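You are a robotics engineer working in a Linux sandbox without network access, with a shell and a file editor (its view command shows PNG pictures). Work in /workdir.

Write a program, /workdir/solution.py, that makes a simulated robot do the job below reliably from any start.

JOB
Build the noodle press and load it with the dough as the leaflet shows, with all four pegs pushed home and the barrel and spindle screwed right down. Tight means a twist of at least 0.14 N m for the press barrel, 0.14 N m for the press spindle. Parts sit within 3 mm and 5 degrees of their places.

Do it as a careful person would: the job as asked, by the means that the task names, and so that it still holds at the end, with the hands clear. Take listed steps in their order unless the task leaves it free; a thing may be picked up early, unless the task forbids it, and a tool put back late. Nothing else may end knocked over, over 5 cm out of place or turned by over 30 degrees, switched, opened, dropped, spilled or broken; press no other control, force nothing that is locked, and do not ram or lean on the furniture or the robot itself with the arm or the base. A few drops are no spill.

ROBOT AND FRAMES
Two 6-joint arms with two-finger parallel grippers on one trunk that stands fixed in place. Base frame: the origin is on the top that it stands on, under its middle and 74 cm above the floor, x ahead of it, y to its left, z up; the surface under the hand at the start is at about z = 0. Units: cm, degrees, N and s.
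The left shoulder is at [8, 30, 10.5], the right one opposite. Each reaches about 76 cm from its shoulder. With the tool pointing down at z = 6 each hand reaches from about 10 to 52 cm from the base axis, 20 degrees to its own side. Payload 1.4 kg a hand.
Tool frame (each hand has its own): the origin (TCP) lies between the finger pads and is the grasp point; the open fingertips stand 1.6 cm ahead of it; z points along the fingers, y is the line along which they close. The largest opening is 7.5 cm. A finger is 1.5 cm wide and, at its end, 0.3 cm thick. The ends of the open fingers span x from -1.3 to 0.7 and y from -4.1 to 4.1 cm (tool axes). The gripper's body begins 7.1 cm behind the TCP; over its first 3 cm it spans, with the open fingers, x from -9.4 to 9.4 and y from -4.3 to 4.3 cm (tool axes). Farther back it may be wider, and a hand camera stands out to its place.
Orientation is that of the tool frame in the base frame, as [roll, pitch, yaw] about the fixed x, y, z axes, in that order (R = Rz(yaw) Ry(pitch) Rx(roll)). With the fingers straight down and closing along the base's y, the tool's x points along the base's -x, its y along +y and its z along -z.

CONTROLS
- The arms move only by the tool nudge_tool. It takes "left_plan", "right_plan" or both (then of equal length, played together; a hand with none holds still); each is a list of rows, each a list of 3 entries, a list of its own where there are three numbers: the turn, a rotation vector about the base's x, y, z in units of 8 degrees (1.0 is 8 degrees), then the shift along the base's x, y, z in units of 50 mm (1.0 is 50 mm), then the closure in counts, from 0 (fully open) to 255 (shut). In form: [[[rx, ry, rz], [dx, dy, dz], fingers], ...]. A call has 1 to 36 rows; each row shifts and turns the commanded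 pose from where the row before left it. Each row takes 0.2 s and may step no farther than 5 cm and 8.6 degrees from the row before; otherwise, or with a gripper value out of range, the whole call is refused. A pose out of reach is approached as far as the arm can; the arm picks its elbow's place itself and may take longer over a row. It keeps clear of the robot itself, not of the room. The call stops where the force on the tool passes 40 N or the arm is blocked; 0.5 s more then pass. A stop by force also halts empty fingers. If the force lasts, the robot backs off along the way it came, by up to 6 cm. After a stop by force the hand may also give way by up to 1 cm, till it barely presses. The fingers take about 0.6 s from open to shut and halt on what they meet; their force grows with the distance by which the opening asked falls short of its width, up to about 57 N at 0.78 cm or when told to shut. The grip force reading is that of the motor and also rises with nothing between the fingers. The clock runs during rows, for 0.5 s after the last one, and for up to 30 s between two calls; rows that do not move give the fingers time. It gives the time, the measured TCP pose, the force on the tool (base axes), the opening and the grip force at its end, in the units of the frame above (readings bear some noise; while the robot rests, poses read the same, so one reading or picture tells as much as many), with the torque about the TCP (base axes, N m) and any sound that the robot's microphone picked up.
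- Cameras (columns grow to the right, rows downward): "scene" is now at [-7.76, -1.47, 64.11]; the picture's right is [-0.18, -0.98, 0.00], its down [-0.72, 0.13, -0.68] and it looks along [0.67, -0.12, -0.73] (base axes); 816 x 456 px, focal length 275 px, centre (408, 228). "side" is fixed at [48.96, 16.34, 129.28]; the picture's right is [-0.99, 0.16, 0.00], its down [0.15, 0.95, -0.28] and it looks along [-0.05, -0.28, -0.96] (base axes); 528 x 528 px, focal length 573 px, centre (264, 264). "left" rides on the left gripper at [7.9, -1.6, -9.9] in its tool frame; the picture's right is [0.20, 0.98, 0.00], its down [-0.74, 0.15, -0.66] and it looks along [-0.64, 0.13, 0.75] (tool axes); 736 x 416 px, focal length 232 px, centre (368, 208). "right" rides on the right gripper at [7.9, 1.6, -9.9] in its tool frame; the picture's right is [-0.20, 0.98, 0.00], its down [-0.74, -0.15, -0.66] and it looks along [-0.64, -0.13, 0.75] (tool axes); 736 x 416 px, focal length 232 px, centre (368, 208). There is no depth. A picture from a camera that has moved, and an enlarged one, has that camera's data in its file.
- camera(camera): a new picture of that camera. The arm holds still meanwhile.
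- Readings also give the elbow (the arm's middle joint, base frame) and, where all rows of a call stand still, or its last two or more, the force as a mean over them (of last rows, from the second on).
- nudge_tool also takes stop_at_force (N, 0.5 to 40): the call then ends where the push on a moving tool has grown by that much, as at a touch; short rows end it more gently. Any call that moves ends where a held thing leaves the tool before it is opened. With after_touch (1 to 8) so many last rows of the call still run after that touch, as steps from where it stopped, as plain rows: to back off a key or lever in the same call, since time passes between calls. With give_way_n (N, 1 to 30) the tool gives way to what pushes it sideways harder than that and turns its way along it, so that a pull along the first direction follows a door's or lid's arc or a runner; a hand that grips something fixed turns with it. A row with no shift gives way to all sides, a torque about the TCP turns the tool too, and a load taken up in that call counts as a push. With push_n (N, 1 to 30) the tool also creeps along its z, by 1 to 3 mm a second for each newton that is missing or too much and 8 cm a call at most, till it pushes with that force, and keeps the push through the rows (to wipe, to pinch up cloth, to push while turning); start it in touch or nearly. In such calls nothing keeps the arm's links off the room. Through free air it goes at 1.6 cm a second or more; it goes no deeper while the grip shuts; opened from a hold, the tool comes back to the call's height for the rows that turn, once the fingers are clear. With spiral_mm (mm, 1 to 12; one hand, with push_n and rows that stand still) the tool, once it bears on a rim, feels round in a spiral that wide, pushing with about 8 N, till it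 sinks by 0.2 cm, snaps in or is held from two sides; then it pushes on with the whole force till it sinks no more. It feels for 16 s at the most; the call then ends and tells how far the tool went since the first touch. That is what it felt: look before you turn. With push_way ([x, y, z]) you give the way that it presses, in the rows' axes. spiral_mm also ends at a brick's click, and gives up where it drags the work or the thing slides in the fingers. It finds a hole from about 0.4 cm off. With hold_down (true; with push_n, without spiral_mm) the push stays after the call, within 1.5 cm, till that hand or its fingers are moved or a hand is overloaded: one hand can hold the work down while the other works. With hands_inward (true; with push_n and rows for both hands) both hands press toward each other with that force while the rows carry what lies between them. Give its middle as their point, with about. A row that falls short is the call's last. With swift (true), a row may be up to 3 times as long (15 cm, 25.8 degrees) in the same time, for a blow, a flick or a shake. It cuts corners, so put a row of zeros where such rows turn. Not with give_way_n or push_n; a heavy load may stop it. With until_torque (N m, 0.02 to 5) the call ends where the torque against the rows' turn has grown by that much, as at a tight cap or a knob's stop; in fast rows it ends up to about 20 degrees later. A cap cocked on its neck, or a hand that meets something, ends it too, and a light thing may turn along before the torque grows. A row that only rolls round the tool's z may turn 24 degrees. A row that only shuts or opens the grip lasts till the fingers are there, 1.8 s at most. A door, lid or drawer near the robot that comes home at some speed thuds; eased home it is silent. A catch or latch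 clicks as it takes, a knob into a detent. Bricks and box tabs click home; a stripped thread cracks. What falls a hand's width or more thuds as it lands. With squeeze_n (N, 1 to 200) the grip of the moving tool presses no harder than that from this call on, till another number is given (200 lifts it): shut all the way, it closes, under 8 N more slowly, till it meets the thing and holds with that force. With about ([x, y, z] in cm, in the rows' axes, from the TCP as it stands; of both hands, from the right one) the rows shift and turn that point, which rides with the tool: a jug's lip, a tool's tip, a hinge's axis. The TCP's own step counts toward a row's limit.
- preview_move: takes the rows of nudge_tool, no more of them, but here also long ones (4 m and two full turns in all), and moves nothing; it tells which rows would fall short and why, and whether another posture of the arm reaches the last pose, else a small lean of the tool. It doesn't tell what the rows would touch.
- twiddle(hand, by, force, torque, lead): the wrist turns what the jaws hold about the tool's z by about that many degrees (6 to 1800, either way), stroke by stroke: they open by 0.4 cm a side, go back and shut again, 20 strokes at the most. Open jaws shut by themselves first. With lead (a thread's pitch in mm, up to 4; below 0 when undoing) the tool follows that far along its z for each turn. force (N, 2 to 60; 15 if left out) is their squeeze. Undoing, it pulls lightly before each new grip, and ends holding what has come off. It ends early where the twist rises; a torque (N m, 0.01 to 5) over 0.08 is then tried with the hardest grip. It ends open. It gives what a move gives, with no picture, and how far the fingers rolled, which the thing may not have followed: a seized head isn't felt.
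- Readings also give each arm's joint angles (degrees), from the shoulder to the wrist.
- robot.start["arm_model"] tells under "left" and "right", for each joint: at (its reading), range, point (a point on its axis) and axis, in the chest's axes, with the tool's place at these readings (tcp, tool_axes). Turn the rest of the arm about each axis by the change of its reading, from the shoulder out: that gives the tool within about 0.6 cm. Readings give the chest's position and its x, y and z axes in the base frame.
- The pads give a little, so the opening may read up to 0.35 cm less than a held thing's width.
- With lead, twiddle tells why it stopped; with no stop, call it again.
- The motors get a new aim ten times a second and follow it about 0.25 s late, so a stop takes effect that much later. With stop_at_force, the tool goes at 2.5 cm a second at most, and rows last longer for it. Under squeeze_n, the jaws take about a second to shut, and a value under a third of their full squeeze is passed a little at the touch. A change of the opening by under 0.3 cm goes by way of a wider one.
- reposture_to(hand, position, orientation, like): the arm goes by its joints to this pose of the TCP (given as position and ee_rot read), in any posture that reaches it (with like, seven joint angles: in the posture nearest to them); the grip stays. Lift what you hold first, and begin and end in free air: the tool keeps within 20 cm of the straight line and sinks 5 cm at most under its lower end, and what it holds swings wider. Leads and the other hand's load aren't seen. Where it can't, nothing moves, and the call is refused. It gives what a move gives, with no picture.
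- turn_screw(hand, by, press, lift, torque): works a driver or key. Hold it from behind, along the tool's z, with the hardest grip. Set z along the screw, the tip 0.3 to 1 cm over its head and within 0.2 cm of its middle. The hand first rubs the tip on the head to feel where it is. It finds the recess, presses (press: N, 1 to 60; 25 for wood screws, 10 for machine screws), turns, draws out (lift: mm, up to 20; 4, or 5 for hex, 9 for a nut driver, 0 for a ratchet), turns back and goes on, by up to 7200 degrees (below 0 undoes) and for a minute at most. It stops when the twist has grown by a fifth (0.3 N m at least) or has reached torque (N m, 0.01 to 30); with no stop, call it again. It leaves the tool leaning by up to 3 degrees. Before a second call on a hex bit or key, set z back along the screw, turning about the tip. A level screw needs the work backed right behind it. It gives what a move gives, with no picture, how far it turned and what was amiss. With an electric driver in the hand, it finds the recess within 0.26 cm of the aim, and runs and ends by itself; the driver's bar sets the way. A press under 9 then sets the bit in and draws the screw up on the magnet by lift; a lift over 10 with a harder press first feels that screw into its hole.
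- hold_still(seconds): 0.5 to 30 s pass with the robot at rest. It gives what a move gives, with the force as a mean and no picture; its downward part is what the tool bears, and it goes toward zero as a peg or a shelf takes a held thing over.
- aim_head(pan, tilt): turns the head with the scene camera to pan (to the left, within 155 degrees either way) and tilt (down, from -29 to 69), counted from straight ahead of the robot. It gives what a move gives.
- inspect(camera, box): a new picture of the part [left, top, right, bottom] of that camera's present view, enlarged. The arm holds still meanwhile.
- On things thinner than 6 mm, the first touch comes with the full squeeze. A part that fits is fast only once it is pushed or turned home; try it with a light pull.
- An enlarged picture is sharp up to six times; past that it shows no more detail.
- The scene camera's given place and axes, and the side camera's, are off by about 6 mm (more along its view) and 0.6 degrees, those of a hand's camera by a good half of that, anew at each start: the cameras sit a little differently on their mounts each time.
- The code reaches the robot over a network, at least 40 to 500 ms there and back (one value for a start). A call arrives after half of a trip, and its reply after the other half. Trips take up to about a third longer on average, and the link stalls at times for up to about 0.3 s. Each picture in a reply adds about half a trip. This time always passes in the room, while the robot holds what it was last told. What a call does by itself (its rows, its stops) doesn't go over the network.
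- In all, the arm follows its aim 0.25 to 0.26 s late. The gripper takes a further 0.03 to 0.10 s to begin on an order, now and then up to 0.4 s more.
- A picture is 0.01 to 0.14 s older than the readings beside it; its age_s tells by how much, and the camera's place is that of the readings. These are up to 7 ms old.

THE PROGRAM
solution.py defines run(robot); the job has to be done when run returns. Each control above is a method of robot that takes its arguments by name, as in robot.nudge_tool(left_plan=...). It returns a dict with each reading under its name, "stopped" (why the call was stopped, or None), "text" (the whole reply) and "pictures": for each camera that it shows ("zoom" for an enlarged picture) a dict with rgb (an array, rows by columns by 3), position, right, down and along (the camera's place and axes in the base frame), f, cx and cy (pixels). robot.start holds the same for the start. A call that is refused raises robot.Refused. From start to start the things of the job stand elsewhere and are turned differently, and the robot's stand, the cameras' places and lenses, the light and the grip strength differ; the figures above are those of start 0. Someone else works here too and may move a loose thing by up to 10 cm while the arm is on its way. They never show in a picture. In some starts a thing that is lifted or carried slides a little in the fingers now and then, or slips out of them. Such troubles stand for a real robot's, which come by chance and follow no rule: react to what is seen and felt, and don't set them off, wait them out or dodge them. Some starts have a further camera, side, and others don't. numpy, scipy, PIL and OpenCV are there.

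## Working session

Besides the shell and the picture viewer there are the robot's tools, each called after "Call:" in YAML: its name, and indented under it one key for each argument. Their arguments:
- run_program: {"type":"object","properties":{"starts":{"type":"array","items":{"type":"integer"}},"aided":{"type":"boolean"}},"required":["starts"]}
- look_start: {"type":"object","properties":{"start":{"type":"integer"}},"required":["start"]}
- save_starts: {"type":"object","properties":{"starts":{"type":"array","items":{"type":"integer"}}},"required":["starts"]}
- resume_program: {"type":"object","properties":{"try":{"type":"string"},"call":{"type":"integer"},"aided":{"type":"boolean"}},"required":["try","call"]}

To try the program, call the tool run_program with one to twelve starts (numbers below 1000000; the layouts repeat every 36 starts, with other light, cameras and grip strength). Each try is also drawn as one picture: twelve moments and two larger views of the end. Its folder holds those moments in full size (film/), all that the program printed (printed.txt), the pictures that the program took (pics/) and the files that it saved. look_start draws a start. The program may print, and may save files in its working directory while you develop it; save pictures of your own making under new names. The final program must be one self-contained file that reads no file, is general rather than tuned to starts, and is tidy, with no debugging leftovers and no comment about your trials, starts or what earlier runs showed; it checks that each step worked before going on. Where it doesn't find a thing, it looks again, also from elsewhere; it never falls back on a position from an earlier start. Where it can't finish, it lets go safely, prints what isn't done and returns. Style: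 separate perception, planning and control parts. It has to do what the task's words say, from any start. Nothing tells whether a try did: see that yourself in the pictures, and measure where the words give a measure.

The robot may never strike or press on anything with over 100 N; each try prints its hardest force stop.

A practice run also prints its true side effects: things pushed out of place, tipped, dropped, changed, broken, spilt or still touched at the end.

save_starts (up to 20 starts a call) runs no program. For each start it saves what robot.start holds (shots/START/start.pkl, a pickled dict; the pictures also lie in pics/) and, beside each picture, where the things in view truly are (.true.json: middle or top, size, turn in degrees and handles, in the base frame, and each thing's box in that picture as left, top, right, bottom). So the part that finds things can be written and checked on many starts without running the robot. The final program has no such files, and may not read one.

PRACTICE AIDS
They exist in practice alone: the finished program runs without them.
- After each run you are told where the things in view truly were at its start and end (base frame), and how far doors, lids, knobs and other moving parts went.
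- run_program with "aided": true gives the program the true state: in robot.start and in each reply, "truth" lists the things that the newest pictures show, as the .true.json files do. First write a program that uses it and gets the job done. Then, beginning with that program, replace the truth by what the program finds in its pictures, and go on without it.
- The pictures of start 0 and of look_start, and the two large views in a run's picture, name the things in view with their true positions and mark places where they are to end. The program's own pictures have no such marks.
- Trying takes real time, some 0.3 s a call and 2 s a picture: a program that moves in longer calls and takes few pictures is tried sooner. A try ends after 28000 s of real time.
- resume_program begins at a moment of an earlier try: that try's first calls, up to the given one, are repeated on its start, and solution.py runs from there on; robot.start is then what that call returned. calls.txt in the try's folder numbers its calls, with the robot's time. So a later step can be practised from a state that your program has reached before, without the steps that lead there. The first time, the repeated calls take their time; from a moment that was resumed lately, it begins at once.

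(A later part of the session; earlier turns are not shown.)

```bash
cd /workdir; cat src/30_fit.py src/32_finder.py
```

```text
# ======================================================================
# Perception: fitting the models to the edges in pictures
# ======================================================================

class View:
    """A picture with the place of the camera that took it."""
    COLOUR_AXES = np.array([[0.3, 0.5, 0.2], [1.3, -1.3, 0.0], [0.5, 0.5, -1.0]], np.float32)

    def __init__(self, picture, camera, covers=(), riders=()):
        self.rgb = picture['rgb']
        self.f = float(picture['f'])
        self.centre = np.array([picture['cx'], picture['cy']], float) - 0.5
        self.size = np.array(self.rgb.shape[1::-1])
        self.camera = camera
        self.covers = list(covers)     # (shape, pose, margin) of what may stand in the way
        self.riders = list(riders)     # the same for what rides with the camera, in its frame
        self._smooth, self._edges = {}, {}

    def seen_from(self, camera, covers):
        """The same picture in another frame."""
        other = copy.copy(self)
        other.camera, other.covers, other.riders = camera, covers, list(self.riders)
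        return other

    @property
    def eye(self):
        return self.camera.T[:3, 3]

    def local(self, points):
        return (np.asarray(points, float) - self.eye) @ self.camera.T[:3, :3]

    def project(self, points):
        p = self.local(points)
        return self.centre + self.f * p[..., :2] / np.maximum(p[..., 2:], 1e-3)

    def rays(self, pixels):
        p = (np.asarray(pixels, float) - self.centre) / self.f
        return np.concatenate([p, np.ones(p.shape[:-1] + (1,))], -1) @ self.camera.T[:3, :3].T

    def on_plane(self, pixels, z):
        rays = self.rays(pixels)
        return self.eye + rays * ((z - self.eye[2]) / np.minimum(rays[..., 2:], -1e-3))

    def inside(self, pixels, border=3):
        return np.all((pixels >= border) & (pixels <= self.size - 1 - border), -1)

    def pixels_per_cm(self, point):
        return self.f / max(self.local(point)[2], 3.0)

    def smooth(self, blur):
        """Brightness and two colour differences, blurred by about so many pixels."""
        blur = 0.7 * 1.6 ** max(0, round(np.log(max(blur, 0.7) / 0.7) / np.log(1.6)))
        if blur not in self._smooth:
            image = self.rgb.astype(np.float32) @ self.COLOUR_AXES.T
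            self._smooth[blur] = cv2.GaussianBlur(image, (0, 0), blur)
        return self._smooth[blur]

    def edge_map(self, cell):
        """The edges, in cells of about so many pixels."""
        level = max(0, round(np.log(max(cell, 1)) / np.log(1.6)))
        if level not in self._edges:
            self._edges[level] = EdgeMap(self, 1.6 ** level)
        return self._edges[level]

    def covered(self, points):
        hidden = np.zeros(len(points), bool)
        for shape, T, margin in self.covers + [(shape, self.camera.T @ T, m) for shape, T, m in self.riders]:
            back = inverse(T)
            hidden |= shape.hides(apply(back, self.eye), apply(back, points), margin)
        return hidden


class EdgeMap:
    """Coarse maps of edge strength by direction, for searching a wider area."""
    DIRECTIONS = 8

    def __init__(self, view, cell):
        self.cell = cell
        image = cv2.resize(view.smooth(0.7 * cell), None, fx=1 / cell, fy=1 / cell)
        gx, gy = (cv2.Sobel(image, cv2.CV_32F, *d) / 3 for d in ((1, 0), (0, 1)))
        xx, xy, yy = (gx * gx).sum(2), (gx * gy).sum(2), (gy * gy).sum(2)
        total = np.sqrt(xx + yy)
        maps = []
        for angle in np.arange(self.DIRECTIONS) * np.pi / self.DIRECTIONS:
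            c, s = float(np.cos(angle)), float(np.sin(angle))
            aligned = (c * c * xx + 2 * c * s * xy + s * s * yy) / (xx + yy + 1e-3)
            strength = total / (total + 20) * aligned ** 3
            maps.append(np.pad(cv2.GaussianBlur(strength, (0, 0), 0.8) - 0.6 * cv2.GaussianBlur(strength, (0, 0), 4), 1))
        self.maps = np.array(maps)

    def at(self, pixels, tangents):
        """How strong an edge there is at these pixels along these tangents."""
        cells = np.clip((pixels + 0.5) / self.cell + 1, 0, np.array(self.maps.shape[:0:-1]) - 1).astype(int)
        ways = np.round(np.arctan2(tangents[..., 0], -tangents[..., 1]) / np.pi * self.DIRECTIONS).astype(int)
        return self.maps[ways % self.DIRECTIONS, cells[..., 1], cells[..., 0]]


def sample(image, pixels):
    """The image's values at pixels given as an array of shape (rows, columns, 2)."""
    return cv2.remap(image, pixels.astype(np.float32), None, cv2.INTER_LINEAR, borderMode=cv2.BORDER_REPLICATE)


class Sight:
    """One shape as one view shows it."""
    CONTRAST = 9.0      # a step of so many grey levels counts as half an edge

    def __init__(self, view, shape, pose, others=()):
        self.view, self.shape, self.pose = view, shape, pose
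        self.others = others           # (shape, estimate) of fitted things that may hide this one

    def trace(self):
        """Works out which edge points are in sight, and their normals in the picture."""
        view, T = self.view, self.pose.T
        eye = apply(inverse(T), view.eye)
        points, tangents, weights = self.shape.edges(eye)
        world = apply(T, points)
        pixels = view.project(world)
        along = view.project(world + 0.1 * tangents @ T[:3, :3].T) - pixels
        stretch = np.linalg.norm(along, axis=1) * view.local(world)[:, 2] / (0.1 * view.f)
        keep = np.flatnonzero(view.inside(pixels) & (view.local(world)[:, 2] > 2) & (stretch > 0.15))
        keep = keep[~self.shape.hides(eye, points[keep])]
        keep = keep[~self.hidden(world[keep])]
        self.points, self.pixels = points[keep], pixels[keep]
        self.along = unit(along[keep])
        self.normals = self.along[:, ::-1] * [-1, 1]
        outline = self.shape.on_outline(eye, self.points, tangents[keep])
        self.weights = np.where(outline, 1.0, 0.6 * weights[keep]) * np.minimum(stretch[keep] + 0.2, 1)
        self.support = np.zeros(len(keep))
        return len(keep)

    def hidden(self, points):
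        """Which points lie behind other things."""
        hidden = self.view.covered(points)
        for shape, other in self.others:
            back = inverse(other.T)
            hidden |= shape.hides(apply(back, self.view.eye), apply(back, points))
        return hidden

    def search(self, reach):
        """Finds the three strongest edges within reach (pixels) across each point."""
        step = max(reach / 8, 0.6)
        count = int(np.ceil(reach / step)) + 3
        offsets = np.arange(-count, count + 1) * step
        image = self.view.smooth(step * 0.8)
        line = self.pixels[:, None] + offsets[None, :, None] * self.normals[:, None]
        values = sum(sample(image, line + k * max(step, 1.5) * self.along[:, None]) for k in (-1, 0, 1)) / 3
        rise = np.linalg.norm(values[:, 4:] + values[:, 3:-1] - values[:, 1:-3] - values[:, :-4], axis=2) / 2
        left, mid, right = rise[:, :-2], rise[:, 1:-1], rise[:, 2:]
        peaks = np.where((mid >= left) & (mid > right), mid, 0)
        fine = 0.5 * (left - right) / np.minimum(left - 2 * mid + right, -1e-3)
        best = np.argsort(-peaks, axis=1)[:, :3]
        found = np.take_along_axis(peaks, best, 1)
        self.offsets = np.take_along_axis(offsets[3:-3] + np.clip(fine, -0.5, 0.5) * step, best, 1)
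        self.strengths = (found / (found + self.CONTRAST)) ** 2

    def equations(self, sigma):
        """Residuals, their weights, and their gradients with respect to the world points."""
        view = self.view
        world = apply(self.pose.T, self.points)
        local = view.local(world)
        residuals = np.sum((view.project(world) - self.pixels) * self.normals, 1)[:, None] - self.offsets
        likely = self.strengths * np.exp(-0.5 * (residuals / sigma) ** 2)
        share = likely / (likely.sum(1, keepdims=True) + 0.08)
        self.support = share.sum(1)
        residual = (share * residuals).sum(1) / np.maximum(self.support, 1e-9)
        slope = np.c_[self.normals, -np.sum(self.normals * local[:, :2], 1) / local[:, 2]] * view.f / local[:, 2:]
        return world, residual, self.weights * self.support, slope @ view.camera.T[:3, :3].T

    def quality(self):
        """The share of the outline and of the marked edges that the picture bears out."""
        if self.weights.sum() < 6:
            return 0.0
        return float(self.weights @ self.support / self.weights.sum())

    def scale(self):
        return self.view.pixels_per_cm(apply(self.pose.T, self.shape.vertices().mean(0)))


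def fit(sights, reaches=(0.4, 0.2, 0.1), priors=None):
    """Moves the unknown poses of things and cameras till the models lie on the pictures' edges.

    Each estimate ends with its new covariance. priors maps an estimate to the pose that it
    is expected at, if that is not where it begins."""
    unknown = []
    for sight in sights:
        for estimate in (sight.pose, sight.view.camera):
            if estimate.cov is not None and estimate not in unknown:
                unknown.append(estimate)
    slot = {estimate: slice(6 * k, 6 * k + 6) for k, estimate in enumerate(unknown)}
    expected = {estimate: (priors or {}).get(estimate, estimate.T).copy() for estimate in unknown}
    stiffness = {estimate: np.linalg.inv(estimate.cov) for estimate in unknown}
    size = 6 * len(unknown)
    H = None
    for stage, reach in enumerate(reaches):
        seen = [sight for sight in sights if sight.trace()]
        pixels = [max(reach * sight.scale(), 2.4 + 1.2 * (len(reaches) - 1 - stage)) for sight in seen]
        for sight, span in zip(seen, pixels):
            sight.search(span)
        for share in (0.6, 0.45, 0.35, 0.3):
            H, g = np.zeros((size, size)), np.zeros(size)
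            for estimate in unknown:
                H[slot[estimate], slot[estimate]] = stiffness[estimate]
                g[slot[estimate]] = stiffness[estimate] @ step_between(expected[estimate], estimate.T)
            for sight, span in zip(seen, pixels):
                world, residual, weight, slope = sight.equations(share * span)
                J = np.zeros((len(world), size))
                for estimate, sign in ((sight.pose, 1), (sight.view.camera, -1)):
                    if estimate in slot:
                        J[:, slot[estimate]] = sign * np.c_[np.cross(world - estimate.T[:3, 3], slope), slope]
                weight = weight / (0.9 ** 2 + (0.04 * sight.scale()) ** 2)
                H += J.T @ (J * weight[:, None])
                g += J.T @ (weight * residual)
            if size:
                step = -np.linalg.solve(H, g)
                for estimate in unknown:
                    estimate.T = moved(estimate.T, step[slot[estimate]])
    if size:
        cov = np.linalg.inv(H)
        for estimate in unknown:
            estimate.cov = cov[slot[estimate], slot[estimate]]
    return [sight.quality() for sight in sights]


def align(sights, estimate, count=1200):
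    """Searches all that its covariance allows for the pose of a camera or thing that lays the sights on edges."""
    sights = [sight for sight in sights if sight.trace()]
    if not sights:
        return
    view, random = sights[0].view, np.random.default_rng(0)
    points = np.concatenate([apply(sight.pose.T, sight.points) for sight in sights])
    tangents, weights = (np.concatenate([getattr(sight, name) for sight in sights]) for name in ('along', 'weights'))
    chosen = random.permutation(len(points))[:350]
    points, tangents, weights = points[chosen], tangents[chosen], weights[chosen]
    root = np.linalg.cholesky(estimate.cov)

    def pixels(draws):
        motions = moved(estimate.T, draws @ root.T) @ inverse(estimate.T)
        return view.project(apply(inverse(motions) if estimate is view.camera else motions, points))

    draws = np.r_[np.zeros((1, 6)), 1.2 * random.normal(size=(count, 6))]
    scatter = np.median(np.linalg.norm(pixels(draws[:50]) - view.project(points), axis=-1))
    for width in (0.45, 0.3, 0.2, 0.12, 0.07):
        edges = view.edge_map(np.clip(0.3 * width * scatter, 1.5, 8))
        score = edges.at(pixels(draws), tangents) @ weights / (weights.sum() + 10) - 0.002 * np.sum(draws ** 2, 1)
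        best = draws[np.argsort(-score)[:count // 30]]
        draws = np.r_[best, np.repeat(best, 12, 0) + width * random.normal(size=(12 * len(best), 6))]
    estimate.T = moved(estimate.T, root @ best[0])


def locate(sights, estimate, doubt, wide_doubt, reaches, good=0.74):
    """Fits one thing to its sights; where that fits badly, a wider search may do better. Gives the quality."""
    start, results = estimate.T, []
    for wide in (False, True):
        estimate.T, estimate.cov = start, wide_doubt if wide else doubt
        if wide:
            align(sights[-1:], estimate, 400)
        results.append((fit(sights, reaches, {estimate: start})[-1] - 0.02 * wide, estimate.T))
        if results[-1][0] > good:
            break
    quality, estimate.T = max(results, key=lambda result: result[0])
    estimate.cov = None
    fit(sights, reaches[-1:])
    return quality


# ======================================================================
# Perception: finding things
# ======================================================================

# Mean and spread of log(red / green), log(green / blue) and log(green), against the grey of the table.
COLOURS = {'red wood': ((0.42, 0.33, -0.75), (0.075, 0.12, 0.65)),
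           'pale wood': ((0.27, 0.50, -0.2), (0.055, 0.085, 0.6)),
           'tray wood': ((0.16, 0.29, -0.1), (0.04, 0.06, 0.5)),
           'dark wood': ((0.18, 0.09, -1.0), (0.07, 0.09, 0.4)),
           'brass': ((0.33, 1.25, -0.4), (0.16, 0.36, 0.9)),
           'white': ((0.02, 0.05, 0.5), (0.05, 0.09, 0.35)),
           'steel': ((0.0, -0.01, -0.3), (0.04, 0.05, 0.8))}
TABLE = np.array([(-6, -74), (68, 68)])


def grid(low, high, step):
    xs, ys = (np.arange(a, b + step / 2, step) for a, b in zip(low, high))
    return np.stack(np.meshgrid(xs, ys, [0.0]), -1).reshape(-1, 3)


class Colours:
    """How well each pixel of a view matches each material, from 0 to 1."""

    def __init__(self, view):
        self.view = view
        self.logs = np.log(cv2.GaussianBlur(view.rgb, (0, 0), 0.8).astype(np.float32) + 4)
        table = grid((5, -55), (66, 55), 1.0)
        table = table[view.inside(view.project(table)) & (view.local(table)[:, 2] > 3)]
        table = table[~view.covered(table)]
        values = sample(self.logs, view.project(table)[None])[0] if len(table) > 200 else self.logs[::8, ::8]
        values = values.reshape(-1, 3)
        for tolerance in (0.3, 0.1):
            self.grey = np.median(values, 0) if tolerance < 0.2 else np.zeros(3)
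            tint = np.ptp(values - self.grey, axis=1)
            values = values[tint <= max(tolerance, np.percentile(tint, 5))]
        self.grey = np.median(values, 0)

    def match(self, colour, points):
        """The match at the pixels of points, given as an array of shape (rows, columns, 3)."""
        pixels = self.view.project(points)
        cells = np.clip(np.round(pixels), 0, self.view.size - 1).astype(int)
        red, green, blue = np.moveaxis(self.logs[cells[..., 1], cells[..., 0]] - self.grey, -1, 0)
        mean, width = COLOURS[colour]
        off = sum(((value - m) / w) ** 2 for value, m, w in zip((red - green, green - blue, green), mean, width))
        return np.where(self.view.inside(pixels, 0), 1 / (1 + (off / 5) ** 3), 0.0)


def resting_spread(world, thing, move, turn):
    """How far a thing's pose may be off: it lies flat, unless it lies across a tray's rim."""
    corners = apply(thing.T, thing.shape.vertices())
    floors = world.floor_at(corners[corners[:, 2] < corners[:, 2].min() + 1.2])
    leans = thing.kind in KIT and (np.ptp(floors) > 0 or 4 < tilt_of(thing.T) < 170)
    tilt, rise = (5.0, 0.35) if leans else (0.15, 0.04)
    if thing.kind.period == 0 and abs(thing.T[2, 2]) > 0.9:
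        turn = 0.01
    return spread((tilt, tilt, turn), (move, move, rise))


class Finder:
    """Finds things in a view by their colours and edges."""

    def __init__(self, view, world):
        self.view, self.world, self.colours = view, world, Colours(view)

    def guesses(self, kind, rest, area):
        """The few poses in an area at which a thing that rests so looks most likely."""
        view, size = self.view, np.ptp(apply(rest, kind.shape.vertices()), axis=0)
        step = float(np.clip(size[:2].min() / 8, 0.4, 0.7)) if kind in KIT else 1.0
        spots = grid(*area, step)
        spots[:, 2] = self.world.floor_at(spots) * (kind in KIT)
        middles = spots + UP * size[2] / 2
        around = grid((-1, -1), (1, 1), 1) * size[:2].min() * 0.3
        likely = (self.colours.match(kind.colour, middles[:, None] + around).mean(1) > 0.15)
        spots = spots[likely & (view.local(middles)[:, 2] > 4)]
        spots = spots[~view.covered(spots + UP * size[2] / 2)]
        if kind.period == 0 and abs(rest[2, 2]) > 0.9:
            sight_lines = spots - view.eye
            poses = shift(spots) @ rot_z(np.arctan2(sight_lines[:, 1], sight_lines[:, 0]) / RAD) @ rest
        else:
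            pace = min(15.0, 1.5 * step / (size[:2].max() / 2) / RAD)
            yaws = np.arange(0, kind.period if rest is ORIGIN else 360, pace) if kind in KIT else np.arange(-130, -50, pace)
            poses = (shift(spots)[:, None] @ rot_z(yaws) @ rest).reshape(-1, 4, 4)
        colour = np.concatenate([self.colours.match(kind.colour, apply(some, kind.core)).mean(1)
                                 for some in np.array_split(poses, len(poses) // 5000 + 1)])
        chosen = np.argsort(-colour)[:12000]
        chosen = chosen[colour[chosen] > 0.3]
        poses, score = poses[chosen], np.sqrt(colour[chosen])
        eyes = (inverse(poses) @ np.r_[view.eye, 1])[:, :3]
        _, groups = np.unique(np.round(unit(eyes) * 4) @ [1, 10, 100], return_inverse=True)
        for group in np.unique(groups):
            members = np.flatnonzero(groups == group)
            points, tangents, weights = kind.shape.visible_edges(eyes[members].mean(0), 90)
            pixels = view.project(apply(poses[members], points))
            ahead = view.project(apply(poses[members], points + 0.1 * tangents))
            edges = view.edge_map(0.75 * step * view.pixels_per_cm(poses[members[0], :3, 3]))
            score[members] *= edges.at(pixels, ahead - pixels) @ weights / weights.sum()
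        picks = []
        if kind is POST and rest is ORIGIN:
            picks = [tray.T @ shift(x, 11, 0.6) for tray in self.world.all(FRAME_TRAY) for x in (-4.5, 4.5)]
        while len(picks) < 2 + 2 * KIT.get(kind, 1) and len(score) and score.max() > 0.04:
            picks.append(poses[score.argmax()])
            near = np.linalg.norm(poses[:, :3, 3] - picks[-1][:3, 3], axis=1) < 3 * step
            score[near & (np.sum(poses[:, :3, :3] * picks[-1][:3, :3], (1, 2)) > 2)] = 0
        return picks

    def rate(self, thing, others):
        """Lays a thing on the view's edges, and tells how well the view bears it out, from 0 to 1."""
        sight = Sight(self.view, thing.shape, thing, [(other.shape, other) for other in others])
        doubt = resting_spread(self.world, thing, 0.5, 50 if thing.kind is SPINDLE else min(25, 150 / thing.kind.bulk))
        quality = locate([sight], thing, doubt, doubt, (0.35, 0.15))
        return quality * self.looks_like(thing, sight)

    def looks_like(self, thing, sight):
        """Near 1 if enough of the thing is in sight and has its colour."""
        core = apply(thing.T, thing.kind.core)
        seen = self.view.inside(self.view.project(core)) & ~sight.hidden(core)
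        if seen.mean() < 0.3:
            return 0.0
        colour = self.colours.match(thing.kind.colour, core[seen]).mean()
        return float(min(1.0, 0.15 + 1.2 * colour) * min(1.0, 0.55 + 0.6 * seen.mean()))

    def shows(self, points, without=None):
        """Which points the view shows, for all that is known to stand in the way."""
        others = [(thing.shape, thing) for thing in self.world.things if thing is not without]
        hidden = Sight(self.view, None, None, others).hidden(points)
        return self.view.inside(self.view.project(points)) & (self.view.local(points)[:, 2] > 3) & ~hidden

    def review(self):
        """Forgets the parts that the view should show and doesn't, and follows those that have shifted."""
        for part in self.world.all(*KIT):
            if self.shows(apply(part.T, part.kind.core), part).mean() > 0.6:
                seen = copy.copy(part)
                if self.rate(seen, [thing for thing in self.world.things if thing is not part]) < 0.42:
                    self.world.things.remove(part)
                elif length(seen.centre - part.centre) > 0.5:
                    part.T = seen.T

    def find_trays(self):
        """Finds both trays, and from them how high and how level the camera truly is."""
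        trays = [Thing(kind, T) for kind, ys in ((FRAME_TRAY, (5, 66)), (FITTINGS_TRAY, (-60, -5)))
                 for T in self.guesses(kind, ORIGIN, np.c_[(24, 50), ys])[:1]]
        for tray in trays:
            tray.cov = resting_spread(self.world, tray, 3, 8)
        self.view.camera.cov = spread(0.7, 0.7)
        qualities = fit([Sight(self.view, tray.shape, tray) for tray in trays], (1.2, 0.8, 0.5, 0.3, 0.15))
        self.view.camera.cov = None
        self.world.things += [Thing(tray.kind, tray.T) for tray, quality in zip(trays, qualities) if quality > 0.4]

    def find(self, wanted, area=TABLE):
        """Adds to the world what it finds of the wanted kinds, up to so many of each."""
        wanted, added = dict(wanted), []
        for lying, good in ((False, 0.54), (True, 0.6)):
            found = []
            for kind in (kind for kind, count in wanted.items() if count > 0):
                for rest in kind.rests[1:] if lying else kind.rests[:1]:
                    found += [self.world.new_thing(kind, T) for T in self.guesses(kind, rest, area)]
            rated = [(self.rate(thing, self.world.things), thing) for thing in found]
            for score, thing in sorted(rated, key=lambda pair: -pair[0] - 0.004 * pair[1].kind.bulk):
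                if score > good - 0.1 and wanted[thing.kind] > 0 and not self.clashes(thing):
                    if self.rate(thing, self.world.things) > good and not self.clashes(thing):
                        self.world.things.append(thing)
                        added.append(thing)
                        wanted[thing.kind] -= 1
        return added

    def clashes(self, thing):
        """Whether a thing would be off the table, inside another, or only another's picture."""
        core, eye = apply(thing.T, thing.kind.core), self.view.eye
        for shape, T in self.world.bodies():
            if np.mean(Obstacles([(shape, T)]).gap(core[:, None]) < -0.1) > (0.3 if shape is LEAFLET else 0.15):
                return True
        behind = eye + 2 * (core - eye)
        for other in self.world.things:
            if other.kind.colour == thing.kind.colour or (thing.kind is DIE and other.kind in (BED, BEAM, BASE)):
                back = inverse(other.T)
                if other.shape.hides(apply(back, eye), apply(back, behind)).mean() > 0.6:
                    return True
        return False
```

```bash
cd /workdir; cat src/35_calibration.py src/40_eyes.py src/50_room.py
```

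```text
# ======================================================================
# Perception: where the arms truly are
# ======================================================================

class ArmModel:
    """Where an arm's links, hand and camera truly are, given what its motors read.

    The joints have offsets and bend under load, the foot stands a little off, and a small
    rest depends on the posture. The hand camera's pictures teach all of that."""
    OFFSET, BEND, FOOT, REST = (slice(k, k + 6) for k in range(0, 24, 6))
    REST_SPREAD = spread(0.25, 0.15)

    def __init__(self, side):
        self.linkage = Linkage(side)
        s = self.linkage.sign
        self.mount = shift(7.9, -1.6 * s, -9.9) @ rot_z(90 - 11.6 * s) @ rot_x(-41.1)
        self.palm = np.r_[PALM_BALLS, camera_balls(self.mount[:3, 3])]
        self.load = 0.0
        self.state = np.r_[0, 0.3, 0, 0, 0, 0, 0, 0.045, 0.045, 0.33, 0.65, 0.1,
                           0, -0.97 * RAD, 0, 0, 0, -0.17, np.zeros(6)]
        self.cov = np.diag(np.r_[0.7, 0.4, 0.4, 2.0, 1.6, 2.3, 0.001, 0.02, 0.04, 0.1, 0.3, 0.3, np.zeros(12)] ** 2)
        self.cov[self.FOOT, self.FOOT] = spread((0.25, 0.35, 0.1), (0.9, 0.6, 0.25))
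        self.cov[self.REST, self.REST] = self.REST_SPREAD

    def _footing(self, state):
        return moved(shift(self.linkage.foot), state[self.FOOT]) @ shift(-self.linkage.foot)

    def _bend(self, q, state):
        return state[self.OFFSET] + state[self.BEND] * self.linkage.gravity(q, self.load)

    def frames(self, q, state=None):
        state = self.state if state is None else state
        footing = self._footing(state)
        frames = [footing @ frame for frame in self.linkage.frames(q + self._bend(q, state))]
        return frames[:6] + [moved(frames[6], state[self.REST])]

    def tool(self, q):
        return self.frames(q)[6]

    def solve(self, T):
        """The readings at which the tool is truly at these poses."""
        q = bent = self.linkage.solve(inverse(self._footing(self.state)) @ moved(T, -self.state[self.REST]))
        for _ in range(3):
            q = bent - self._bend(q, self.state)
        return q

    def _slopes(self, q):
        """The camera's pose, and how it changes with each number of the state."""
        poses = np.array([self.frames(q, self.state + d)[6] for d in np.r_[np.zeros((1, 24)), 1e-4 * np.eye(24)]])
        poses = poses @ self.mount
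        return poses[0], step_between(poses[0], poses[1:]).T / 1e-4

    def camera(self, q):
        T, J = self._slopes(q)
        return Estimate(T, J @ self.cov @ J.T)

    def learn(self, q, camera):
        """Takes over what a fit has found out about the camera's pose."""
        T, J = self._slopes(q)
        before = J @ self.cov @ J.T
        gain = self.cov @ J.T @ np.linalg.inv(before)
        self.state = self.state + gain @ step_between(T, camera.T)
        self.cov = self.cov - gain @ (before - camera.cov) @ gain.T
        self.state[self.REST] += step_between(self.tool(q), camera.T @ inverse(self.mount))

    def travel(self, q_from, q_to):
        """Forgets the posture's own error as the arm leaves that posture."""
        keep = np.ones(24)
        keep[self.REST] = kept = 0.97 * np.exp(-(length(q_to - q_from) / 45) ** 1.5)
        self.state = self.state * keep
        self.cov = self.cov * np.outer(keep, keep)
        self.cov[self.REST, self.REST] += (1 - kept ** 2) * self.REST_SPREAD


# ======================================================================
# Perception: looking with the robot's cameras
# ======================================================================

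def camera_pose(picture):
    T = shift(picture['position'])
    T[:3, :3] = Rotation.from_matrix(np.c_[picture['right'], picture['down'], picture['along']]).as_matrix()
    return T


def stitch(wide, tiles, zoom):
    """One large picture from a wide one and enlarged parts of it."""
    size = tuple(np.round(np.array(wide['rgb'].shape[1::-1]) * zoom).astype(int))
    rgb = cv2.resize(wide['rgb'], size, interpolation=cv2.INTER_CUBIC)
    cx, cy, f = wide['cx'] * zoom, wide['cy'] * zoom, wide['f'] * zoom
    for tile in tiles:
        k = tile['f'] / f
        M = np.array([[k, 0, tile['cx'] - 0.5 - k * (cx - 0.5)], [0, k, tile['cy'] - 0.5 - k * (cy - 0.5)]])
        cv2.warpAffine(tile['rgb'], M, size, rgb, cv2.INTER_LINEAR | cv2.WARP_INVERSE_MAP, cv2.BORDER_TRANSPARENT)
    return {'rgb': rgb, 'f': f, 'cx': cx, 'cy': cy}


class Eyes:
    """Keeps the world and the arms' models up to date with what the cameras show."""
    SEEN = 0.45
    NEAR = 30.0      # a hand's camera finds things up to so far away

    def __init__(self, robot, world, arms):
        self.robot, self.world, self.arms = robot, world, arms
        self.scene = None      # the scene camera; the head stays where it is, so its pose is learnt once
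        self.lenses = {}       # each camera's latest view

    def picture(self, camera):
        return self.robot.camera(camera=camera)['pictures'][camera]

    def enlarged(self, camera, view, low, high):
        """An enlarged picture that takes in these corners (pixels) of a camera's view."""
        size = view.size * np.clip(np.max((high - low) / view.size), 0.17, 1.0)
        corner = np.clip((low + high - size) / 2, 0, view.size - size)
        box = [int(round(value)) for value in np.r_[corner, corner + size]]
        return self.robot.inspect(camera=camera, box=box)['pictures']['zoom']

    def arm_covers(self, without=None):
        covers = [(arm_shape(arm.model, arm.q), ORIGIN, 0.4) for arm in self.arms if arm is not without]
        return covers + [(ARM_FEET, ORIGIN, 0.3)]

    def survey(self, area=TABLE):
        """A sharp view of an area of the table by the scene camera."""
        wide = self.picture('scene')
        self.scene = self.scene or Estimate(camera_pose(wide))
        view = self.lenses['scene'] = View(wide, self.scene)
        pixels = view.project(np.r_[grid(*area, 2.0), [(52, np.clip(y, *area[:, 1]), 26) for y in (0, 60)]])
        low, high = np.clip([pixels.min(0), pixels.max(0)], 0, view.size)
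        zoom = 8 / 3
        tile = view.size / zoom
        xs, ys = (np.linspace(a, max(a, b - t), int(np.ceil((b - a) / t))) for a, b, t in zip(low, high, tile))
        tiles = [self.enlarged('scene', view, np.array(corner), corner + tile) for corner in itertools.product(xs, ys)]
        return View(stitch(wide, tiles, zoom), self.scene, self.arm_covers())

    def sights(self, view, estimates):
        """A sight for each thing whose middle is in view; estimates maps things to their poses."""
        pairs = [(thing.shape, estimate) for thing, estimate in estimates.items()]
        sights = {}
        for thing, estimate in estimates.items():
            points = apply(estimate.T, thing.shape.vertices())
            if np.any(view.inside(view.project(points), -150) & (view.local(points)[:, 2] > 3)):
                sights[thing] = Sight(view, thing.shape, estimate, [pair for pair in pairs if pair[1] is not estimate])
        return sights

    def map_table(self, view):
        """Finds trays and parts, and settles the scene camera's pose by all of them together."""
        finder = Finder(view, self.world)
        finder.find_trays()
        finder.find(KIT)
        for thing in self.world.things:
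            thing.cov = resting_spread(self.world, thing, 2, 8)
        self.scene.cov = spread(0.3, 0.3)
        fit(list(self.sights(view, {thing: thing for thing in self.world.things}).values()))
        for estimate in self.world.things + [self.scene]:
            estimate.cov = None
        return self.blind_spots(finder)

    def review_table(self):
        """Looks the table over anew; gives the spots on it that the scene camera doesn't show."""
        finder = Finder(self.survey(), self.world)
        finder.review()
        finder.find(self.world.missing())
        return self.blind_spots(finder)

    def blind_spots(self, finder):
        spots = grid(*TABLE, 2.5) + UP
        spots = spots[Obstacles(self.world.bodies()).gap(spots[:, None]) > 0.5]
        return spots, ~finder.shows(spots)

    def search_near(self, arm):
        """Looks for the missing parts with a hand's camera."""
        views = self.hand_views(arm)
        self.place_camera(arm, views)
        eye = views[0].eye[:2]
        area = np.clip([eye - self.NEAR, eye + self.NEAR], *TABLE)
        Finder(views[0], self.world).find(self.world.missing(), area)

    def near_sight(self, arm, q, spots):
        """Which spots a hand's camera would show from close by, with the arm in a posture."""
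        camera = Estimate(arm.model.tool(q) @ arm.model.mount)
        covers = [(shape, T, 0.0) for shape, T in self.world.bodies()] + [(hand_shape(OPEN), arm.model.tool(q), 0.5)]
        view = self.lenses[arm.side].seen_from(camera, covers)
        view.riders = []
        shown = (view.inside(view.project(spots), 30) & (view.local(spots)[:, 2] > 3)
                 & (np.linalg.norm(spots[:, :2] - view.eye[:2], axis=1) < self.NEAR - 3))
        shown[shown] = ~view.covered(spots[shown])
        return shown

    def calibrate_fingers(self, arm):
        """Learns how the hand camera sits from its picture of the open fingers."""
        mount = Estimate(arm.model.mount, spread(0.3, 0.3))
        sight = Sight(View(self.picture(arm.side), mount), finger_outline(), Estimate(ORIGIN))
        align([sight], mount)
        quality, = fit([sight], (0.3, 0.15, 0.1), {mount: arm.model.mount})
        if quality > self.SEEN:
            arm.model.mount = mount.T
        return quality > self.SEEN

    def hand_views(self, arm, focus=None):
        """The hand camera's view, and an enlarged one of the points of focus."""
        camera, back = arm.model.camera(arm.q), inverse(arm.model.mount)
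        riders = [(hand_shape(arm.opening), back, 0.12)]
        views = [View(self.picture(arm.side), camera, self.arm_covers(arm), riders)]
        self.lenses[arm.side] = views[0]
        if focus is not None:
            pixels = views[0].project(focus)
            picture = self.enlarged(arm.side, views[0], pixels.min(0) - 25, pixels.max(0) + 25)
            views.append(View(picture, camera, views[0].covers, riders))
        return views

    def measure_held(self, arm, views):
        """Corrects where the held part sits in the hand; gives how well the views show it."""
        held, to_tool = arm.held, inverse(arm.tool)
        covers = [(thing.shape, to_tool @ thing.T, 0.1) for thing in self.world.things]
        sights = [Sight(view.seen_from(Estimate(arm.model.mount), covers), held.shape, held) for view in views]
        quality = locate(sights, held, spread((1, 3, 1), (0.25, 0.06, 0.25)), spread((3, 12, 5), (0.7, 0.15, 0.7)),
                         (0.35, 0.18, 0.09), 0.62)
        for view in views:
            view.riders.append((held.shape, inverse(arm.model.mount) @ held.T, 0.1))
        return quality

    def place_camera(self, arm, views, loose=()):
        """Fits the hand camera to the known things, and teaches the arm's model; loose things don't count."""
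        camera = views[0].camera
        start, doubt = camera.T, camera.cov
        best = None
        for wide in (False, True):
            estimates = {thing: Estimate(thing.T, resting_spread(self.world, thing, *((1.0, 8) if thing in loose
                                                                                     else (0.2, 0.7))))
                         for thing in self.world.things}
            by_view = [self.sights(view, estimates) for view in views]
            camera.T, camera.cov = start, 4 * doubt
            if wide:
                align(list(by_view[0].values()), camera)
            camera.cov = doubt
            sights = [sight for sights in by_view for sight in sights.values()]
            fit(sights, (0.5, 0.25, 0.1), {camera: start})
            weight = sum(sight.weights.sum() for sight in sights)
            quality = sum(sight.weights @ sight.support for sight in sights) / (weight + 10)
            if best is None or quality > best[0]:
                best = quality, camera.T, camera.cov, estimates, by_view
            if quality > 0.62:
                break
        quality, camera.T, camera.cov, estimates, by_view = best
        if quality > 0.35:
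            arm.model.learn(arm.q, camera)
        else:
            camera.T = start
        camera.cov = None
        return quality, estimates

    def measure(self, thing, views, doubt, wide_doubt):
        """Corrects a thing's pose if the views show it; gives how well they do."""
        estimate = Estimate(thing.T)
        others = [(other.shape, other) for other in self.world.things if other is not thing]
        sights = [Sight(view, thing.shape, estimate, others) for view in views]
        quality = locate(sights, estimate, doubt, wide_doubt, (0.4, 0.2, 0.09), 0.66)
        if quality > self.SEEN:
            thing.T = estimate.T
        return quality

    def look(self, arm, thing=None, focus=None):
        """Looks with a hand's camera; tells whether it shows the held part, and the thing if one is given."""
        views = self.views = self.hand_views(arm, focus)
        if arm.held and self.measure_held(arm, views) < 0.3:
            return False
        quality, estimates = self.place_camera(arm, views, [thing])
        if not thing:
            return bool(arm.held) or quality > self.SEEN
        before, thing.T = thing.T, estimates[thing].T
        turn = 45 if thing.kind is SPINDLE else min(15, 80 / thing.kind.bulk)
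        if self.measure(thing, views, resting_spread(self.world, thing, 0.4, 3),
                        resting_spread(self.world, thing, 0.8, turn)) > self.SEEN:
            return True
        thing.T = before
        return False

    def head_view(self, focus):
        """An enlarged view of some points by the scene camera."""
        camera = Estimate(self.scene.T, spread(0.15, 0.15))
        wide = self.lenses['scene'].seen_from(camera, [])
        pixels = wide.project(focus)
        return View(self.enlarged('scene', wide, pixels.min(0) - 12, pixels.max(0) + 12), camera, self.arm_covers())

    def look_from_head(self, arm, press, focus):
        """Corrects how the held part stands to the press by the scene camera; tells whether it shows both."""
        view, held = self.head_view(focus), arm.held
        self.views = [view]
        T = arm.tool @ held.T
        part = Estimate(T, carried_over(spread(0.8, 0.15), T[:3, 3] - arm.tool[:3, 3]))
        sights = [Sight(view, press.shape, press, [(held.shape, part)]),
                  Sight(view, held.shape, part, [(press.shape, press)])]
        if min(fit(sights, (0.45, 0.25, 0.12, 0.08))) < self.SEEN:
            return False
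        held.T = inverse(arm.tool) @ part.T
        return True


# ======================================================================
# Planning: free room and ways through it
# ======================================================================

class Stuck(Exception):
    """A step can't be done as things stand."""


FOLDED = np.array([-20.0, 78, 72, 90, 0])      # the outer five joints of an arm that is drawn in and up


def arm_balls(model, q, opening):
    """Centres and radii of balls that cover fingertips, fingers, palm and links, for many postures."""
    frames = model.frames(q)
    finger = FINGER_POINTS + np.multiply.outer(np.broadcast_to(opening, len(q)), [[0, 0.5, 0]])
    fingers = apply(frames[6], np.concatenate([finger, finger * [1, -1, 1]], 1))
    tips = np.tile(FINGER_POINTS[:, 2] > -1.5, 2)
    links = np.concatenate([apply(frames[joint], balls[:, :3]) for joint, balls in LINK_BALLS.items()], 1)
    return [(fingers[:, tips], 0.0), (fingers[:, ~tips], 0.0),
            (apply(frames[6], model.palm[:, :3]), model.palm[:, 3]),
            (links, np.concatenate(list(LINK_BALLS.values()))[:, 3])]


def arm_shape(model, q):
    """An arm's bulk as convex solids."""
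    _, (fingers, _), (palm, radii), _ = arm_balls(model, q[None], OPEN)
    frames = model.frames(q)
    groups = [(apply(frames[joint], balls[:, :3]), balls[:, 3]) for joint, balls in LINK_BALLS.items()]
    tips = apply(frames[6], [(0, side * 4.1, 1.6) for side in (-1, 1)])
    groups += [(palm[0], radii), (np.r_[fingers[0], tips], np.zeros(len(fingers[0]) + 2))]
    rays = unit([ray for ray in itertools.product((-1, 0, 1), repeat=3) if any(ray)])
    shape = Shape()
    for centres, radii in groups:
        outermost = np.argmax(centres @ rays.T + radii[:, None], 0)
        shape.solid(centres[outermost] + (radii[outermost, None] + 0.2) * rays)
    return shape


class Room:
    """The room that one arm has. Its fingers may touch the handled thing, which stands on floor."""
    LEAST = np.array([0.03, 0.25, 0.35, 1.0])
    WANTED = np.array([0.8, 1.3, 1.8, 3.0])
    CRUISING = np.array([2.5, 8.0])      # gap to things and height above the table on the way
    FORBIDDEN = Obstacles([(make_feet(2.2), ORIGIN)])      # the robot keeps its hands out of this

    def __init__(self, model, bodies, handled=(), floor=0.0):
        self.model, self.floor = model, floor
        self.others, self.handled = Obstacles(bodies), Obstacles(handled)

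    def gaps(self, q, opening):
        """The gaps of fingertips, fingers, palm and links to things, and their heights."""
        groups = arm_balls(self.model, q, opening)
        gaps = np.stack([self.others.gap(*group) for group in groups], 1)
        for k in (0, 1, 2):
            gaps[:, k] = np.minimum(gaps[:, k], self.FORBIDDEN.gap(*groups[k]))
        for k in (2, 3):
            gaps[:, k] = np.minimum(gaps[:, k], self.handled.gap(*groups[k]))
        (palm, radii), (links, thickness) = groups[2:]
        upper_arm = len(LINK_BALLS[1])
        apart = np.linalg.norm(palm[:, :, None] - links[:, None, :upper_arm], axis=-1)
        gaps[:, 3] = np.minimum(gaps[:, 3], (apart - radii[:, None] - thickness[:upper_arm]).min((1, 2)))
        return gaps, np.stack([(centres[..., 2] - radii).min(1) for centres, radii in groups], 1)

    def reach_cost(self, tools):
        q = self.model.solve(tools)
        margin = self.model.linkage.margin(q)
        return q, np.where(margin > 2, 2 * np.exp(-np.maximum(margin, 0) / 7), np.inf)

    def cost(self, tools, opening):
        """How cramped the arm is with its tool at each of these poses; infinite where it can't be."""
        q, cost = self.reach_cost(tools)
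        reached = np.isfinite(cost)
        if reached.any():
            gaps, heights = self.gaps(q[reached], np.broadcast_to(opening, cost.shape)[reached])
            heights -= self.floor
            heights[:, 0] += np.where(heights[:, 0] > 0.05, 1, -1)
            gaps = np.minimum(gaps, heights)
            cramped = 3 * np.sum(np.maximum(1 - gaps / self.WANTED, 0) ** 2, 1)
            cost[reached] += np.where((gaps < self.LEAST).any(1), np.inf, cramped)
        return cost

    def leeway(self, q, opening, load):
        """The least gap and height of the arm and of the points that it carries in its tool's frame."""
        gaps, heights = self.gaps(q, opening)
        leeway = np.c_[gaps.min(1), heights.min(1)]
        if load is not None:
            points = apply(self.model.tool(q), load)
            leeway = np.minimum(leeway, np.c_[self.others.gap(points), points[..., 2].min(1)])
        return leeway

    def way_out(self, T, opening, load=None):
        """The end of the best straight move, up or back, that gets the tool clear of things."""
        backward = -T[:3, 2]
        flat = unit(backward * [1, 1, 0] + 0.05 * UP)
        best = -np.inf, T
        for direction in unit([UP, UP + backward, backward, flat + backward, flat]):
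            tools = shift(np.outer(np.arange(0, 9.1, 0.75), direction)) @ T
            q, cost = self.reach_cost(tools)
            count = np.isfinite(np.cumsum(cost[1:])).sum() + 1
            if count > 1 and np.isfinite(q[0]).all():
                gaps, heights = self.leeway(q[:count], opening, load).T
                worst = np.minimum.accumulate(np.minimum(gaps - min(gaps[0], 1.0), 0))
                scores = 6 * worst + gaps + 0.3 * np.minimum(heights, self.CRUISING[1])
                best = max(best, (scores.max(), tools[scores.argmax()]), key=lambda pair: pair[0])
        return best[1]

    def detours(self, start, goal, count, wild, random):
        """Postures beside the straight way. Unless wild, they leave the tool's tilt as it is."""
        linkage = self.model.linkage
        line = start + np.clip(random.uniform(-0.3, 1.3, (count, 1)), 0, 1) * (goal - start)
        tools = linkage.tool(line)
        offsets = (random.normal(size=(count, 3)) * [0.7, 0.7, 0.5] + 0.7 * UP) * random.uniform(2, 18, (count, 1))
        nodes = linkage.solve(shift(offsets) @ tools)
        folded = np.c_[line[:, 0], np.tile(FOLDED, (count, 1))]
        nodes = np.where(np.isfinite(nodes), nodes, line)
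        nodes += min(1, 3 * wild) * random.random((count, 1)) ** 2 * (folded - nodes)
        return nodes + wild * random.normal(size=nodes.shape) * random.random((count, 1)) * [25, 25, 30, 45, 45, 70]

    def exits(self, start):
        """Postures that lie straight above, behind and around one."""
        T = self.model.linkage.tool(start)
        rays = (rot_z(np.arange(0, 360, 45))[:, None] @ rot_y([-10, -45]))[..., :3, 0].reshape(-1, 3)
        q = self.model.linkage.solve(shift(np.r_[8 * rays, [4 * UP, 9 * UP, 15 * UP, -8 * T[:3, 2]]]) @ T)
        return q[np.isfinite(q).all(1)]

    def route(self, start, goal, opening, load=None):
        """Postures that lead from start to goal with room to spare, on straight lines of the joints."""
        linkage = self.model.linkage
        ends = np.array([start, goal])
        end_leeway = self.leeway(ends, opening, load)
        least_margin = min(linkage.margin(ends).min(), 5) - 1
        random = np.random.default_rng(0)

        def free(q):
            away = np.linalg.norm((q[:, None] - ends) * JOINT_SCALE, axis=-1)
            needed = np.minimum(self.CRUISING, (end_leeway + away[..., None] * [0.15, 0.5 * slack]).min(1))
            return np.all(self.leeway(q, opening, load) > needed * slack - 0.25, 1) & (linkage.margin(q) > least_margin)

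        for count, slack, wild in ((40, 1.0, 0), (100, 0.8, 0.15), (200, 0.6, 0.4), (400, 0.4, 1)):
            if free(joint_line(start, goal)).all():
                return ends
            trees = [Tree(end, free, self.exits(end)) for end in ends]
            for k, target in enumerate(self.detours(start, goal, count, wild, random)):
                one, other = trees[::-1] if k % 2 else trees
                one.grow(target)
                if other.grow(one.nodes[-1]):
                    return shortened(trees[0].last_branch()[::-1] + trees[1].last_branch()[1:], free)
        raise Stuck('there is no free way for the arm')


JOINT_SCALE = np.array([0.7, 0.7, 0.6, 0.35, 0.35, 0.2])      # about how many cm a degree moves the hand


def joint_line(a, b):
    return np.linspace(a, b, int(length((b - a) * JOINT_SCALE) / 1.3) + 3)


class Tree:
    """Postures that are linked to a root by free lines."""

    def __init__(self, root, free, first_targets):
        self.nodes, self.parents, self.free = [root], [None], free
        for target in first_targets:
            self.grow(target, 0)

    def grow(self, target, parent=None):
        """Goes from the nearest node toward a target as far as the way is free; tells whether it gets there."""
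        if parent is None:
            parent = np.linalg.norm((np.array(self.nodes) - target) * JOINT_SCALE, axis=1).argmin()
        line = joint_line(self.nodes[parent], target)
        steps = np.cumprod(self.free(line[1:])).sum()
        arrived = steps == len(line) - 1
        if arrived or steps > 2:
            for step in list(range(6, steps - 2, 6)) + [steps if arrived else steps - 1]:
                self.nodes.append(line[step])
                self.parents.append(parent)
                parent = len(self.nodes) - 1
        return arrived

    def last_branch(self):
        branch = [len(self.nodes) - 1]
        while self.parents[branch[-1]] is not None:
            branch.append(self.parents[branch[-1]])
        return [self.nodes[k] for k in branch]


def shortened(way, free):
    """The way without the corners that can be cut."""
    for _ in range(2):
        fine, way = np.concatenate([joint_line(a, b)[:-1:4] for a, b in zip(way, way[1:])] + [way[-1:]]), way[:1]
        at, way = 0, list(way)
        while at < len(fine) - 1:
            at = next((k for k in range(len(fine) - 1, at + 1, -1) if free(joint_line(fine[at], fine[k])).all()), at + 1)
            way.append(fine[at])
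        way.reverse()
    return np.array(way)
```

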